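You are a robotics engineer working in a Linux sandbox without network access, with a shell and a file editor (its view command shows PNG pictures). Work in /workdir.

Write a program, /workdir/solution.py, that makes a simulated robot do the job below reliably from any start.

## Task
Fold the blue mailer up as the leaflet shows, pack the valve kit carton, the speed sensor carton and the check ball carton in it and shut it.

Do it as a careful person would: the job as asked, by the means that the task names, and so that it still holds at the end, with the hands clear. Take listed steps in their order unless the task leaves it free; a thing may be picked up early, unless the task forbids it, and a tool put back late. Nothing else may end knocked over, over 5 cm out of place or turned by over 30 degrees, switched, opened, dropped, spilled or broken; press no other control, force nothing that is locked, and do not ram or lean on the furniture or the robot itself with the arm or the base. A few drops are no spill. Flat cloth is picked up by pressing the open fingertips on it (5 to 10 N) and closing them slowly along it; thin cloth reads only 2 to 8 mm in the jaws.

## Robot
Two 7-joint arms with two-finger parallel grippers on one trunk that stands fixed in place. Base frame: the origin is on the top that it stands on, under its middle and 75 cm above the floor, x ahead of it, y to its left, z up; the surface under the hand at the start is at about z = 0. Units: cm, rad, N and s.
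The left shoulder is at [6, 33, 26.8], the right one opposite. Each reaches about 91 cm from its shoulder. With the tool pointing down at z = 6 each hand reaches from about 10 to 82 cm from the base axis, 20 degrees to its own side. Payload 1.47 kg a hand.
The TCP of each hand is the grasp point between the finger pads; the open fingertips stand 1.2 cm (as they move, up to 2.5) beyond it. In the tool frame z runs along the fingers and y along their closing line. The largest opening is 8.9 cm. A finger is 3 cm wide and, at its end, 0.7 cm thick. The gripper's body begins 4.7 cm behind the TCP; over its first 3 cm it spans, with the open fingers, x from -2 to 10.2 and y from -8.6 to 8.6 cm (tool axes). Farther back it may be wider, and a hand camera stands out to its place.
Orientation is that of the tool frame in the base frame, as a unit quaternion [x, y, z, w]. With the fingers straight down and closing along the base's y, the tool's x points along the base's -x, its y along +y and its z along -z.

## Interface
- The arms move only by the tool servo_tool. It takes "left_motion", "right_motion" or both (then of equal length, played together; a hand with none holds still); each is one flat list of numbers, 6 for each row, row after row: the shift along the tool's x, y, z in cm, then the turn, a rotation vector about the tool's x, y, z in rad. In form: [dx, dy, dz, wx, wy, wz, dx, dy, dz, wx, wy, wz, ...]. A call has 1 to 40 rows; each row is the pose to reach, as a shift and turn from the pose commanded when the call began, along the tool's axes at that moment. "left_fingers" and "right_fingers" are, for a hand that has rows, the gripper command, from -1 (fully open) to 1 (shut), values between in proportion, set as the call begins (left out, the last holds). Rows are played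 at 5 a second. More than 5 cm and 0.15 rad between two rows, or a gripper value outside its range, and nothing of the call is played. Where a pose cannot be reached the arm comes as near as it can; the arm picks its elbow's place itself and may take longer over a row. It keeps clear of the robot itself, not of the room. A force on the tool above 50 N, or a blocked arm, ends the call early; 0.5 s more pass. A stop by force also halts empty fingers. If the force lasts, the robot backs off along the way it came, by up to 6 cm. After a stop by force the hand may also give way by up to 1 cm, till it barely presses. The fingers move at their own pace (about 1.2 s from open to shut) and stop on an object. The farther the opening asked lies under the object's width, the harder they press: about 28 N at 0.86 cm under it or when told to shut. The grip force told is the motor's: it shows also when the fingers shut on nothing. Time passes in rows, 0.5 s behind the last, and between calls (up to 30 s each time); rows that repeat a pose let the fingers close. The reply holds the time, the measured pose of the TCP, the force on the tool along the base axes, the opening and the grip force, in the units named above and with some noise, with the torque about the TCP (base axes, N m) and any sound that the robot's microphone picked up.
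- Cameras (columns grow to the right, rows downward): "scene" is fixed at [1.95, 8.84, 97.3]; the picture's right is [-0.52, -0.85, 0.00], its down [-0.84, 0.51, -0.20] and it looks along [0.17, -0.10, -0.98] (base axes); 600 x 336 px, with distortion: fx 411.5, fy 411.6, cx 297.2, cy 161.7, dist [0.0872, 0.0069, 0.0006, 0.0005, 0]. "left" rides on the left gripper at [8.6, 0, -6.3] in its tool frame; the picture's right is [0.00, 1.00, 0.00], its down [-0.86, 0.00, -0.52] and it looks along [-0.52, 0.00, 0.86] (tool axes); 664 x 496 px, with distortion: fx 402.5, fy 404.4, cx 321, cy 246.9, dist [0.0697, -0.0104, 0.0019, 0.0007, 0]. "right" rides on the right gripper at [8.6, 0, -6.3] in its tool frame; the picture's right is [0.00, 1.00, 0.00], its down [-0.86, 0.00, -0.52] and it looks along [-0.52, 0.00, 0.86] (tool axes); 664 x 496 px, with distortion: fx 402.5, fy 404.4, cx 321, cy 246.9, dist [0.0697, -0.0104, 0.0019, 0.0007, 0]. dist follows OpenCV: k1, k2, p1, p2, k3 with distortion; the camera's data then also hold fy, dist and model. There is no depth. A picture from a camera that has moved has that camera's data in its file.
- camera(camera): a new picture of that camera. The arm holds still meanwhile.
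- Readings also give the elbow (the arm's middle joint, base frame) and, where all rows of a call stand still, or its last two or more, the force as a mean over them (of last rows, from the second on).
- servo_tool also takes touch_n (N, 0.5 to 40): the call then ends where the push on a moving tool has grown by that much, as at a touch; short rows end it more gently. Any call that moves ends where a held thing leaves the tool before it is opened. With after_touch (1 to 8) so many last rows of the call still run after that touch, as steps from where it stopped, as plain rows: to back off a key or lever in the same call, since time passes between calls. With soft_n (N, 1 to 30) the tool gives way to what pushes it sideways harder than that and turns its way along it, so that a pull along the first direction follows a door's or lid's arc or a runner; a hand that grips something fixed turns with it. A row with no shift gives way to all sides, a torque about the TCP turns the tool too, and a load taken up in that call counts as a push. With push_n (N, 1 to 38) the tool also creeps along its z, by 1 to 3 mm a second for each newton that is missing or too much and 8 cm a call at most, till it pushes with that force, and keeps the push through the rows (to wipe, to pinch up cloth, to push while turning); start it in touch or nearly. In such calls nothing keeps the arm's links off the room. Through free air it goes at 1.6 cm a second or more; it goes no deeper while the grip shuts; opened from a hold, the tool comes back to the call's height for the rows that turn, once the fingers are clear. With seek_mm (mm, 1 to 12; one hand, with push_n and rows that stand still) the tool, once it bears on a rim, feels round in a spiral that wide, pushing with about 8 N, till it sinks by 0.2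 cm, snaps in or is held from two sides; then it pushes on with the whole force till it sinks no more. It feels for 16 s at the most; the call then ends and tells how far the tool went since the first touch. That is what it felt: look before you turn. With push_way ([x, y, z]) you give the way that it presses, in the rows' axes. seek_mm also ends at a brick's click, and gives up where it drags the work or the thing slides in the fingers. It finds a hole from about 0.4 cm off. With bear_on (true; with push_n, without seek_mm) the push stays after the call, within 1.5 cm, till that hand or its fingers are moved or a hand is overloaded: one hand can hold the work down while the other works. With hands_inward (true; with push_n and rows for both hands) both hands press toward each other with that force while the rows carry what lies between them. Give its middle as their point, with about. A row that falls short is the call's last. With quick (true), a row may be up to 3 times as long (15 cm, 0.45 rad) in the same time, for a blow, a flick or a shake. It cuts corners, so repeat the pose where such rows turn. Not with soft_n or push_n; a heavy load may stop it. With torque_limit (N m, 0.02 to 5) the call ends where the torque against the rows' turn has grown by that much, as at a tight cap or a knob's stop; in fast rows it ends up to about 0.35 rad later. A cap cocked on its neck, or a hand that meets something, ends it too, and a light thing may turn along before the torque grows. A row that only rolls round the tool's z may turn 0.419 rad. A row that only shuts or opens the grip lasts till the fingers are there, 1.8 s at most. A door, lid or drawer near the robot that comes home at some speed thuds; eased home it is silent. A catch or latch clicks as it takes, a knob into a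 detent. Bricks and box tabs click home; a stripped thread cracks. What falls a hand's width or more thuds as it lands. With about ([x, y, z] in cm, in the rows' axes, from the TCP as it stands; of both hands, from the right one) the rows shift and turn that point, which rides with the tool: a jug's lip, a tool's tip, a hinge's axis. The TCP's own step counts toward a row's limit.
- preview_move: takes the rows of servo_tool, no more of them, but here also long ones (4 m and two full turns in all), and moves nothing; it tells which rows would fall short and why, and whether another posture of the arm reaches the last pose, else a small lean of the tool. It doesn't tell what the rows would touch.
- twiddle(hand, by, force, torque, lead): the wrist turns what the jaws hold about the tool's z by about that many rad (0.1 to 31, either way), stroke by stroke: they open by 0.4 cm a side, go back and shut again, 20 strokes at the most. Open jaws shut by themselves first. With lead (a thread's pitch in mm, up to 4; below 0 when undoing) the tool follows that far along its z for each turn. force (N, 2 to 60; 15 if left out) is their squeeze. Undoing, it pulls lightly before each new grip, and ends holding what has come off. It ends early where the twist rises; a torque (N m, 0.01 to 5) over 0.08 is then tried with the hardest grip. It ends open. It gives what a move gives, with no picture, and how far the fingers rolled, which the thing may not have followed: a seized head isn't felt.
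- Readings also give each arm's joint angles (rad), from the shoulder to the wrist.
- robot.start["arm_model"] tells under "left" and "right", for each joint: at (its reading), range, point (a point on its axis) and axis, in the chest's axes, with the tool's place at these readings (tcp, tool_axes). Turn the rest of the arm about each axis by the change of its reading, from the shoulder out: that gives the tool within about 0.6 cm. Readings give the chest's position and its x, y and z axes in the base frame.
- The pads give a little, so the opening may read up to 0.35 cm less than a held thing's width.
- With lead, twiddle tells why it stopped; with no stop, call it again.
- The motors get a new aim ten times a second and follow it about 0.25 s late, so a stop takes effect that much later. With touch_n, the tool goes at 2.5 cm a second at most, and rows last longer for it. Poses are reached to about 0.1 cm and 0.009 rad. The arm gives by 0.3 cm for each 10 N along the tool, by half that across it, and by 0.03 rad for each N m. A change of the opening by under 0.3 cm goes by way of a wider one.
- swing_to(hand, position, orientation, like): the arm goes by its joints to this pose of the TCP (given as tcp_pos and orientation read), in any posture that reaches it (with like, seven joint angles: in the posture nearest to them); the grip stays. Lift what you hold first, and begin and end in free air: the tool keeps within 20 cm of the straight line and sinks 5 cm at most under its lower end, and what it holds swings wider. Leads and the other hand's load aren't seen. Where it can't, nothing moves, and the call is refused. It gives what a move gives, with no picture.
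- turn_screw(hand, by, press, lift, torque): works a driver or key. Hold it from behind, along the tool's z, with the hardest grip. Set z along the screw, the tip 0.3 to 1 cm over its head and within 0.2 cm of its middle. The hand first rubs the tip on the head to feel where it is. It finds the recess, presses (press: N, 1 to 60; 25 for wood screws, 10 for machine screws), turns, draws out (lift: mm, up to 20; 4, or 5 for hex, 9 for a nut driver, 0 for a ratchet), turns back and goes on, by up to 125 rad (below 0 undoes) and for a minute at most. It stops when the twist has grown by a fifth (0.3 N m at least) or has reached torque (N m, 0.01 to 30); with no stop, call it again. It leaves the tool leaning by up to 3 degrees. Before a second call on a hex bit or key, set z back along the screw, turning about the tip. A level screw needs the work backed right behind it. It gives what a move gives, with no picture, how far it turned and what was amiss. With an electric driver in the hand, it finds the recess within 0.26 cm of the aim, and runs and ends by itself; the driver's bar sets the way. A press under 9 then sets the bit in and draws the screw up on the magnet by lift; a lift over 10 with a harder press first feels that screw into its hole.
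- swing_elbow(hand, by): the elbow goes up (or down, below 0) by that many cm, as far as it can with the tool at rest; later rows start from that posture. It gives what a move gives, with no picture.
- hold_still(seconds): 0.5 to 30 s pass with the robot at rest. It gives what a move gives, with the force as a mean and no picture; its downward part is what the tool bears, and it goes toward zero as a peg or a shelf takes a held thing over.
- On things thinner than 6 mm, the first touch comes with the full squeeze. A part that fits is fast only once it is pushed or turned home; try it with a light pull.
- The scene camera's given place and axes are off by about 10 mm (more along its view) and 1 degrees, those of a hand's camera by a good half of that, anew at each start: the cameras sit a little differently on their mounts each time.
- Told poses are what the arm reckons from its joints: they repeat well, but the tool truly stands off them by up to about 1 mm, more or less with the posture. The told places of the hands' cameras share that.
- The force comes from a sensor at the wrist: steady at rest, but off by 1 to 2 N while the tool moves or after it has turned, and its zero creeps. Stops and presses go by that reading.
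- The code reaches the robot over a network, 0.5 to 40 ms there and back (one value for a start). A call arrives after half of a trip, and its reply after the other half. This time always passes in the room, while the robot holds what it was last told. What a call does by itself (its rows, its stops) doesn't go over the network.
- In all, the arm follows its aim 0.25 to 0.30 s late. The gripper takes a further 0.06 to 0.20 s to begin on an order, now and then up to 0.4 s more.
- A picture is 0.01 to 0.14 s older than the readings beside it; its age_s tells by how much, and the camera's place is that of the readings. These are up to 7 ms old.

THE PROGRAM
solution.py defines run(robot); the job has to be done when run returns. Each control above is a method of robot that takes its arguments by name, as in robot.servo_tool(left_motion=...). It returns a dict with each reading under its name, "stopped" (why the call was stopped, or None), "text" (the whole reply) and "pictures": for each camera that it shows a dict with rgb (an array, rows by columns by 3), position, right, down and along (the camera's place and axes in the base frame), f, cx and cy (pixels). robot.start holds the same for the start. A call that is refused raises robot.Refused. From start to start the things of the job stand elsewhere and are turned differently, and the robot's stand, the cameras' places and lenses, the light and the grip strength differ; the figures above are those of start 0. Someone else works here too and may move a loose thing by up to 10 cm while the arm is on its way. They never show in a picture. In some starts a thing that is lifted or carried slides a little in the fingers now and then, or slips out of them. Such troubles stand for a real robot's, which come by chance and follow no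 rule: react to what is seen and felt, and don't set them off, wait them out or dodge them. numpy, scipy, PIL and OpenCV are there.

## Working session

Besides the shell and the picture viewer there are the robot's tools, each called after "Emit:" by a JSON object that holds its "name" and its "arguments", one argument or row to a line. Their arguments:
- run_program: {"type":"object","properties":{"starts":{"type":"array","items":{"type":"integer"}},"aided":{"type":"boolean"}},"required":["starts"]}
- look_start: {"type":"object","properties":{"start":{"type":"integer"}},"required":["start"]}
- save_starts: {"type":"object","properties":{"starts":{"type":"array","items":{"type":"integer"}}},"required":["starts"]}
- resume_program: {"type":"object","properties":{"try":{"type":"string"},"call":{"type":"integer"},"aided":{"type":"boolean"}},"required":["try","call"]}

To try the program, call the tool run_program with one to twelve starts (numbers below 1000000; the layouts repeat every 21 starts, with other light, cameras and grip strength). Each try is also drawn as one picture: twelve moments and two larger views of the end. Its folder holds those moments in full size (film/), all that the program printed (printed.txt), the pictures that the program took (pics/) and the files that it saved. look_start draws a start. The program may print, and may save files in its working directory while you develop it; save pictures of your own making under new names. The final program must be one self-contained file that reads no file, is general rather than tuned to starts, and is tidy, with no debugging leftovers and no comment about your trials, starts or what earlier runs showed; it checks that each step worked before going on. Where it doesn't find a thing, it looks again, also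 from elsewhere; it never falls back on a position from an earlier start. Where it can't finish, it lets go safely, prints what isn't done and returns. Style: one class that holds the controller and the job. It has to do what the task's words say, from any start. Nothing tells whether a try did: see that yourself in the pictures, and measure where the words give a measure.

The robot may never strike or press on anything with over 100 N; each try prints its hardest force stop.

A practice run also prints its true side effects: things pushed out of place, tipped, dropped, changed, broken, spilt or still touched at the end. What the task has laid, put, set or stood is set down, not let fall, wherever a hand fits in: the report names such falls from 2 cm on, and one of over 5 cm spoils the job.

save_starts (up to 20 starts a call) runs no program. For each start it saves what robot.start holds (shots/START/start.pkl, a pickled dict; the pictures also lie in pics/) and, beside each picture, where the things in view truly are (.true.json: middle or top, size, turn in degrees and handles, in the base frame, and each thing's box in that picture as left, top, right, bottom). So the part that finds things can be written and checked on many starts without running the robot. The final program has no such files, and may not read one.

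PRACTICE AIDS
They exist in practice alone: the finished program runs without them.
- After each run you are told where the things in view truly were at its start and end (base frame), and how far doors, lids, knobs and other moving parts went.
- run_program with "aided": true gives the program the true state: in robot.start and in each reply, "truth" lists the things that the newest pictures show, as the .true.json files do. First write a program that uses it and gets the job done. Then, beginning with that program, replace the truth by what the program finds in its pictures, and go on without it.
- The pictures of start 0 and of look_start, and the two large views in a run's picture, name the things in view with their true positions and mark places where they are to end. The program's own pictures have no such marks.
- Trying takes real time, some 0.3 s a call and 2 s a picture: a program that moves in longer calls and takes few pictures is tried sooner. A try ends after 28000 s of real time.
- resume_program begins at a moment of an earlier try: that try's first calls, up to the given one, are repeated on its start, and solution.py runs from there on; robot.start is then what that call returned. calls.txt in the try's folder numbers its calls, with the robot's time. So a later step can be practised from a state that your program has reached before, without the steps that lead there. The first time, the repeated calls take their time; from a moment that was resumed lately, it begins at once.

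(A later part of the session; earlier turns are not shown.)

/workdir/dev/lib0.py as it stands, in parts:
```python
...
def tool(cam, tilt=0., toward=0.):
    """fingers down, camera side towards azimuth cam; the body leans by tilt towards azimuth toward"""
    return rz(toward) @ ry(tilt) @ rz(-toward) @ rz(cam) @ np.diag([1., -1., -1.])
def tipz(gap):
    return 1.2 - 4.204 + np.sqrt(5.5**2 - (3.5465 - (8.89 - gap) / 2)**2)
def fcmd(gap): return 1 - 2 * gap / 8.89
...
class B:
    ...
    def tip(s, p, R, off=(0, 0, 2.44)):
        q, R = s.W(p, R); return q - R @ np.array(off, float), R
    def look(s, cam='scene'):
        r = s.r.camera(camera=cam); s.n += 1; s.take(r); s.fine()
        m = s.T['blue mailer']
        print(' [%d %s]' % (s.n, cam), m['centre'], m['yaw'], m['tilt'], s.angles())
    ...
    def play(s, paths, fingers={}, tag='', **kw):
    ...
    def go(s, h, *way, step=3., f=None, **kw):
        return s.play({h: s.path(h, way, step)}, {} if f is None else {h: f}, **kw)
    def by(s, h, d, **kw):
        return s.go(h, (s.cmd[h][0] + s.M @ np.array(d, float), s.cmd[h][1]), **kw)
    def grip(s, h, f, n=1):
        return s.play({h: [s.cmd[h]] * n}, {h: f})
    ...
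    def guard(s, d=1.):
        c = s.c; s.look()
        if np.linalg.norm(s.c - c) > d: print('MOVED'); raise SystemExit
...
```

View /workdir/tmp/m.png

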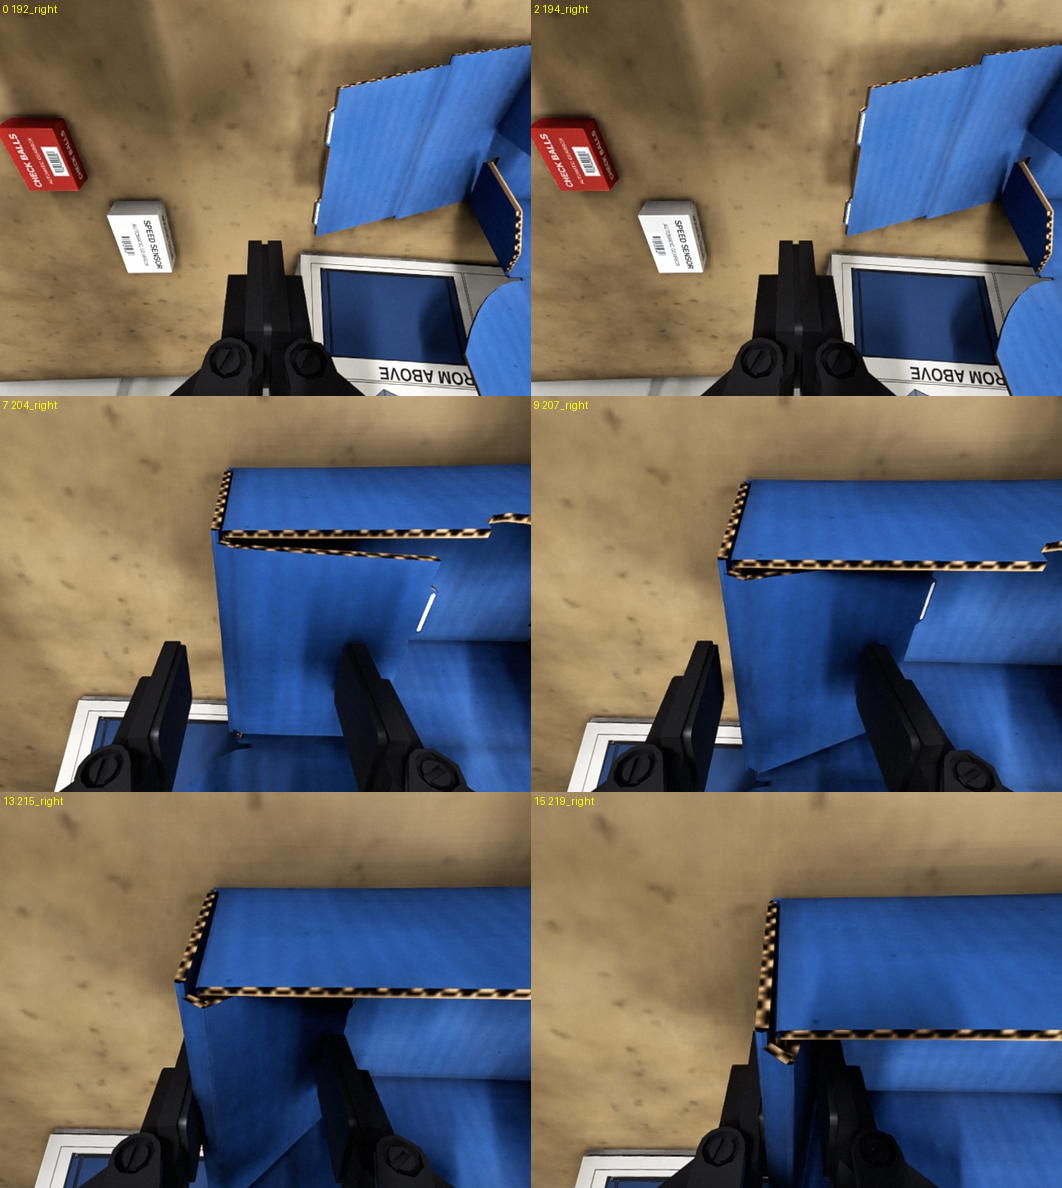

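```bash
cd /workdir; dev/x <<'EOF'
def run(robot):
    b = B(robot); b.look(); 
    for k in range(3):
        b.by('right', [0, 0, -.5], step=.15, tag='slide'); b.look(); b.look('right')
    b.grip('right', fcmd(3), 4); b.look()
EOF
```

```text
(no output)
```

Emit:
{"name": "resume_program", "arguments": {
  "try": "runs/049_start0",
  "call": 186,
  "aided": true
}}

```text
start 0: the program ran to its end; ended at 346 s after 12 calls; force stops 0; side effects: parts mailer front is still touched; parts mailer right side is still touched; parts mailer right inner is still touched; picture: runs/050_start0/film.png
truly, at the start (base frame, cm): blue mailer middle [13.0, -0.9, 0.2], turned -92.0 degrees; valve kit carton middle [23.6, 23.8, 0.9], turned -110.0 degrees; blue mailer inside top [13.4, -0.9, 0.3], turned -92.0 degrees; speed sensor carton middle [32.5, -20.9, 0.9], turned 63.0 degrees; check ball carton middle [23.1, -22.9, 0.8], turned 168.0 degrees; leaflet middle [51.6, 3.6, 13.3], turned -95.0 degrees; blue mailer left lid wing middle [30.3, 9.1, 0.2], turned to 0.0 degrees (shut 90.0, open 0.0); blue mailer tuck flap middle [38.0, -1.7, 0.2], turned to 0.0 degrees (shut 90.0, open 0.0); blue mailer lid middle [29.9, -1.4, 0.2], turned to 0.0 degrees (shut 90.0, open 0.0); blue mailer left back ear middle [21.8, 10.2, 0.2], turned to -0.0 degrees (shut 90.0, open 0.0); blue mailer back wall middle [21.6, -1.2, 0.2], turned to -0.0 degrees (shut 90.0, open 0.0); blue mailer right lid wing middle [29.6, -11.9, 0.2], turned to 0.0 degrees (shut 90.0, open 0.0); blue mailer right back ear middle [21.0, -12.5, 0.2], turned to -0.0 degrees (shut 90.0, open 0.0); blue mailer left outer wall middle [13.4, 11.6, 0.2], turned to 0.0 degrees (shut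 90.0, open 0.0); blue mailer left wall top middle [13.5, 15.1, 0.2], turned to -0.0 degrees (shut 90.0, open 0.0); blue mailer left inner wall middle [13.6, 18.5, 0.2], turned to -0.0 degrees (shut 90.0, open 0.0)
truly, at the end (base frame, cm): blue mailer middle [29.0, 5.0, 0.2], turned -90.0 degrees; valve kit carton middle [33.0, 33.0, 0.9], turned 179.0 degrees; blue mailer inside top [29.4, 5.0, 0.3], turned -90.0 degrees; blue mailer right inner wall middle [29.0, -2.7, 4.1], turned to 111.1 degrees (shut 90.0, open 0.0); blue mailer right outer wall middle [29.0, -4.4, 3.3], turned to 89.4 degrees (shut 90.0, open 0.0); blue mailer right wall top middle [29.0, -4.2, 6.7], turned to 46.1 degrees (shut 90.0, open 0.0); blue mailer right front ear middle [26.0, -4.0, 3.2], turned to 89.5 degrees (shut 90.0, open 0.0); blue mailer left front ear middle [26.0, 14.5, 3.2], turned to 77.8 degrees (shut 90.0, open 0.0); blue mailer front wall middle [23.6, 5.0, 3.3], turned to 90.1 degrees (shut 90.0, open 0.0); blue mailer left outer wall middle [29.0, 17.5, 0.2], turned to 0.3 degrees (shut 90.0, open 0.0); blue mailer left back ear middle [32.9, 14.6, 3.6], turned to 73.5 degrees (shut 90.0, open 0.0); blue mailer back wall middle [35.2, 5.0, 3.2], turned to 76.2 degrees (shut 90.0, open 0.0); blue mailer right lid wing middle [37.1, -5.6, 11.4], turned to -0.1 degrees (shut 90.0, open 0.0); blue mailer lid middle [37.1, 5.0, 11.4], turned to 0.3 degrees (shut 90.0, open 0.0); blue mailer left lid wing middle [37.2, 15.5, 11.4], turned to -0.2 degrees (shut 90.0, open 0.0); blue mailer tuck flap middle [38.8, 5.0, 19.2], turned to 4.2 degrees (shut 90.0, open 0.0)
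truly, parts that move: blue mailer left lid wing turns from 90 (shut) to 0 (open) degrees: 0 at the start, -0.2 to 0 on the way, -0.2 at the end; blue mailer tuck flap turns from 90 (shut) to 0 (open) degrees: 0 at the start, 0 to 4.2 on the way, 4.2 at the end; blue mailer lid turns from 90 (shut) to 0 (open) degrees: 0 at the start, 0 to 0.6 on the way, 0.3 at the end; blue mailer left back ear turns from 90 (shut) to 0 (open) degrees: -0 at the start, -0 to 73.6 on the way, 73.5 at the end; blue mailer back wall turns from 90 (shut) to 0 (open) degrees: -0 at the start, -0 to 76.2 on the way, 76.2 at the end; blue mailer right lid wing turns from 90 (shut) to 0 (open) degrees: 0 at the start, -0.1 to 0 on the way, -0.1 at the end; blue mailer right back ear turns from 90 (shut) to 0 (open) degrees: -0 at the start, -0 to 98.1 on the way, 89.4 at the end; blue mailer left outer wall turns from 90 (shut) to 0 (open) degrees: 0 at the start, 0 to 0.3 on the way, 0.3 at the end
```

```bash
cd /workdir; dev/l "cut -c1-230"; tail -1 $(ls -d runs/*|tail -1)/calls.txt
```

```text
/workdir/runs/050_start0
12:06:47
 [1 scene] [29.0, 5.1, 0.2] -90.0 0 Rinner 117, Router 90, Rwall top 50, Rfront ear 90, Lfront ear 78, front 90, Lback ear 74, back 74, flap 4
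2 slide r tip [ 0.22 -8.53  2.34] err [0.01 0.02 0.49] F [  0.46 -11.2    9.6 ] gap 1.85 
 [3 scene] [29.0, 5.2, 0.2] -90.0 0 
 [4 right] [29.0, 5.2, 0.2] -90.0 0 
5 slide r tip [ 0.22 -8.55  2.33] err [0.03 0.04 0.98] F [ -3.11 -16.78  23.4 ] gap 1.8 
 [6 scene] [29.0, 5.2, 0.2] -90.0 0 
 [7 right] [29.0, 5.2, 0.2] -90.0 0 
8 slide r tip [ 0.25 -8.68  2.24] err [ 0.06 -0.05  1.39] F [ -4.88 -21.08  33.3 ] gap 1.55 
 [9 scene] [29.0, 5.2, 0.2] -90.0 0 Rwall top 53
 [10 right] [29.0, 5.2, 0.2] -90.0 0 
 [12 scene] [29.0, 5.0, 0.2] -90.0 0 Rinner 111, Rwall top 46, back 76
198 345.7 s camera
```

```bash
cd /workdir; cat >> dev/lib0.py <<'EOF'
    def side(s, h, t0=21, g=2.8):
        sg = 1 if h == 'left' else -1
        R = tool(180, 6, 180)
        def at(w, z, g=g): return s.tip([0, sg * (w + g / 2), z], R, (0, 0, tipz(g)))
        def up(a): t = np.radians(a); return at(10 + 13 * np.cos(t) + .15 * np.sin(t), max(.6, 13 * np.sin(t) - np.interp(a, [30, 70], [1.5, 1.2])))
        def over(a, r=4.):
            t = np.radians(a); return at(10 - .68 * np.sin(t / 2) - r * np.sin(t) + .15 * np.cos(t), 6.5 + .68 * np.cos(t / 2) + r * np.cos(t) + .15 * np.sin(t))
        z = 13 * np.sin(np.radians(t0)) - 1.3; w = 10 + 13 * np.cos(np.radians(t0))
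        s.go(h, at(w + 1.5, z + 3), at(w + 1.5, z), f=fcmd(g))
        s.go(h, at(w + .2, z), *[up(a) for a in np.arange(t0 + 3, 91, 5)], up(90), tag='up', step=1); s.guard()
        s.go(h, *[over(a) for a in range(10, 91, 10)], tag='over'); s.guard()
        s.go(h, at(8.6, 7.2), at(8.6, 6.5), at(8.6, 6.5), step=.4, tag='strip'); s.guard(); s.look(h)
        s.go(h, at(7.6, 6.3), at(7.2, 5.5), step=.3, tag='down'); s.guard(); s.look(h)
        s.go(h, at(6.9, 4), step=.4, tag='down'); s.guard()
        s.go(h, at(7.1, 2.5), at(7.5, 1.2), step=.4, tag='down'); s.guard(); s.look(h)
        s.go(h, at(8.5, 1.2, 1), f=1); s.play({h: [s.cmd[h]] * 5}, tag='shut'); s.guard(); s.look(h)
EOF
dev/x <<'EOF'
def run(robot):
    b = B(robot); b.look(); 
    b.side('right')
    b.grip('right', fcmd(3), 4); b.look()
EOF
```

```text
(no output)
```

Emit:
{"name": "resume_program", "arguments": {
  "try": "runs/048_start0",
  "call": 159,
  "aided": true
}}

```text
start 0: the program ran to its end; ended at 349 s after 23 calls; force stops 0; side effects: parts mailer front is still touched; parts mailer right inner is still touched; picture: runs/051_start0/film.png
truly, at the start (base frame, cm): blue mailer middle [13.0, -0.9, 0.2], turned -92.0 degrees; valve kit carton middle [23.6, 23.8, 0.9], turned -110.0 degrees; blue mailer inside top [13.4, -0.9, 0.3], turned -92.0 degrees; speed sensor carton middle [32.5, -20.9, 0.9], turned 63.0 degrees; check ball carton middle [23.1, -22.9, 0.8], turned 168.0 degrees; leaflet middle [51.6, 3.6, 13.3], turned -95.0 degrees; blue mailer left lid wing middle [30.3, 9.1, 0.2], turned to 0.0 degrees (shut 90.0, open 0.0); blue mailer tuck flap middle [38.0, -1.7, 0.2], turned to 0.0 degrees (shut 90.0, open 0.0); blue mailer lid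 middle [29.9, -1.4, 0.2], turned to 0.0 degrees (shut 90.0, open 0.0); blue mailer left back ear middle [21.8, 10.2, 0.2], turned to -0.0 degrees (shut 90.0, open 0.0); blue mailer back wall middle [21.6, -1.2, 0.2], turned to -0.0 degrees (shut 90.0, open 0.0); blue mailer right lid wing middle [29.6, -11.9, 0.2], turned to 0.0 degrees (shut 90.0, open 0.0); blue mailer right back ear middle [21.0, -12.5, 0.2], turned to -0.0 degrees (shut 90.0, open 0.0); blue mailer left outer wall middle [13.4, 11.6, 0.2], turned to 0.0 degrees (shut 90.0, open 0.0); blue mailer left wall top middle [13.5, 15.1, 0.2], turned to -0.0 degrees (shut 90.0, open 0.0); blue mailer left inner wall middle [13.6, 18.5, 0.2], turned to -0.0 degrees (shut 90.0, open 0.0)
truly, at the end (base frame, cm): blue mailer middle [28.9, 4.8, 0.2], turned -91.0 degrees; valve kit carton middle [33.0, 33.0, 0.9], turned 179.0 degrees; blue mailer inside top [29.3, 4.8, 0.3], turned -91.0 degrees; speed sensor carton middle [37.9, -29.9, 0.9], turned 0.0 degrees; blue mailer right inner wall middle [28.8, -3.3, 6.8], turned to 43.3 degrees (shut 90.0, open 0.0); blue mailer right outer wall middle [28.8, -5.6, 3.1], turned to 68.5 degrees (shut 90.0, open 0.0); blue mailer right wall top middle [28.8, -6.6, 6.3], turned to 63.7 degrees (shut 90.0, open 0.0); blue mailer right front ear middle [25.8, -4.2, 3.2], turned to 88.0 degrees (shut 90.0, open 0.0); blue mailer left front ear middle [26.0, 14.4, 3.2], turned to 77.8 degrees (shut 90.0, open 0.0); blue mailer front wall middle [23.6, 4.9, 3.3], turned to 90.2 degrees (shut 90.0, open 0.0); blue mailer left outer wall middle [29.1, 17.3, 0.2], turned to 0.2 degrees (shut 90.0, open 0.0); blue mailer left back ear middle [33.1, 14.5, 3.7], turned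 to 73.5 degrees (shut 90.0, open 0.0); blue mailer right lid wing middle [37.2, -5.8, 11.3], turned to -0.1 degrees (shut 90.0, open 0.0); blue mailer back wall middle [35.2, 4.8, 3.2], turned to 74.6 degrees (shut 90.0, open 0.0); blue mailer lid middle [37.4, 4.7, 11.3], turned to 0.6 degrees (shut 90.0, open 0.0); blue mailer left lid wing middle [37.5, 15.2, 11.3], turned to -0.2 degrees (shut 90.0, open 0.0)
truly, parts that move: blue mailer left lid wing turns from 90 (shut) to 0 (open) degrees: 0 at the start, -0.2 to 0 on the way, -0.2 at the end; blue mailer tuck flap turns from 90 (shut) to 0 (open) degrees: 0 at the start, 0 to 4.2 on the way, 4.2 at the end; blue mailer lid turns from 90 (shut) to 0 (open) degrees: 0 at the start, 0 to 0.6 on the way, 0.6 at the end; blue mailer left back ear turns from 90 (shut) to 0 (open) degrees: -0 at the start, -0 to 73.6 on the way, 73.5 at the end; blue mailer back wall turns from 90 (shut) to 0 (open) degrees: -0 at the start, -0 to 85.9 on the way, 74.6 at the end; blue mailer right lid wing turns from 90 (shut) to 0 (open) degrees: 0 at the start, -0.1 to 0 on the way, -0.1 at the end; blue mailer right back ear turns from 90 (shut) to 0 (open) degrees: -0 at the start, -0 to 154.1 on the way, 89.7 at the end; blue mailer left outer wall turns from 90 (shut) to 0 (open) degrees: 0 at the start, 0 to 0.3 on the way, 0.2 at the end
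```

```bash
cd /workdir; dev/l "cut -c1-230"; tail -1 $(ls -d runs/*|tail -1)/calls.txt; python3 dev/m.py - 2 0.7 -9 -7 -4 -2
```

```text
/workdir/runs/051_start0
12:09:43
 [1 scene] [29.0, 4.9, 0.2] -91.0 0 Lfront ear 78, front 90, Lback ear 74, back 74, Rfront ear 81
3 up r tip [ -0.01 -11.49  11.84] err [-0.01  0.05  0.04] F [ 0.61 -0.69  0.8 ] gap 2.75 
 [4 scene] [29.0, 4.9, 0.2] -90.0 0 Rinner 5, Rwall top 6, Router 88, Rback ear 89, Rfront ear 89
5 over r tip [ 0.06 -6.87  7.28] err [0.06 0.05 0.15] F [-0.1 -0.3  3.3] gap 2.8 
 [6 scene] [29.0, 4.9, 0.2] -90.0 0 Rinner 26, Rwall top 61, Router 90, Rback ear 97
7 strip r tip [ 0.07 -9.67  7.09] err [0.07 0.3  0.59] F [-3.71  2.18 11.9 ] gap 2.88 
 [8 scene] [29.0, 4.9, 0.2] -90.0 0 Rwall top 78, Router 66, Rfront ear 88, Rback ear 81
 [9 right] [29.0, 4.9, 0.2] -90.0 0 
10 down r tip [ 0.1  -8.23  6.79] err [0.11 0.37 1.28] F [-3.89 -2.12 24.8 ] gap 3.05 
 [11 scene] [29.0, 4.9, 0.2] -90.0 0 Rinner 14, Rwall top 86, Router 73, Rback ear 99
 [12 right] [29.0, 4.9, 0.2] -90.0 0 
13 down r tip [ 0.14 -6.89  6.19] err [0.15 1.3  2.16] F [-8.83  7.06 36.8 ] gap 3.25 
 [14 scene] [29.0, 4.9, 0.2] -90.0 0 Rwall top 76, Rinner 24, Router 90, Rfront ear 90, Rback ear 154, back 86
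15 down r tip [ 0.32 -8.4   2.95] err [0.4  0.48 0.99] F [ 3.49  2.11 17.2 ] gap 7.47 
 [16 scene] [28.9, 4.7, 0.2] -91.0 0 Rinner 48, Router 70, Rwall top 60, Rfront ear 88, Rback ear 90, back 74
 [17 right] [28.9, 4.7, 0.2] -91.0 0 flap 4
19 shut r tip [ 0.5  -8.45  2.98] err [0.57 0.52 0.99] F [ 5.87  2.1  16.6 ] gap 7.53 
 [20 scene] [28.9, 4.7, 0.2] -91.0 0 Router 68
 [21 right] [28.9, 4.7, 0.2] -91.0 0 
 [23 scene] [28.9, 4.8, 0.2] -91.0 0 Rinner 43, Rwall top 64
182 349.4 s camera
runs/051_start0 14 (928, 694)
```

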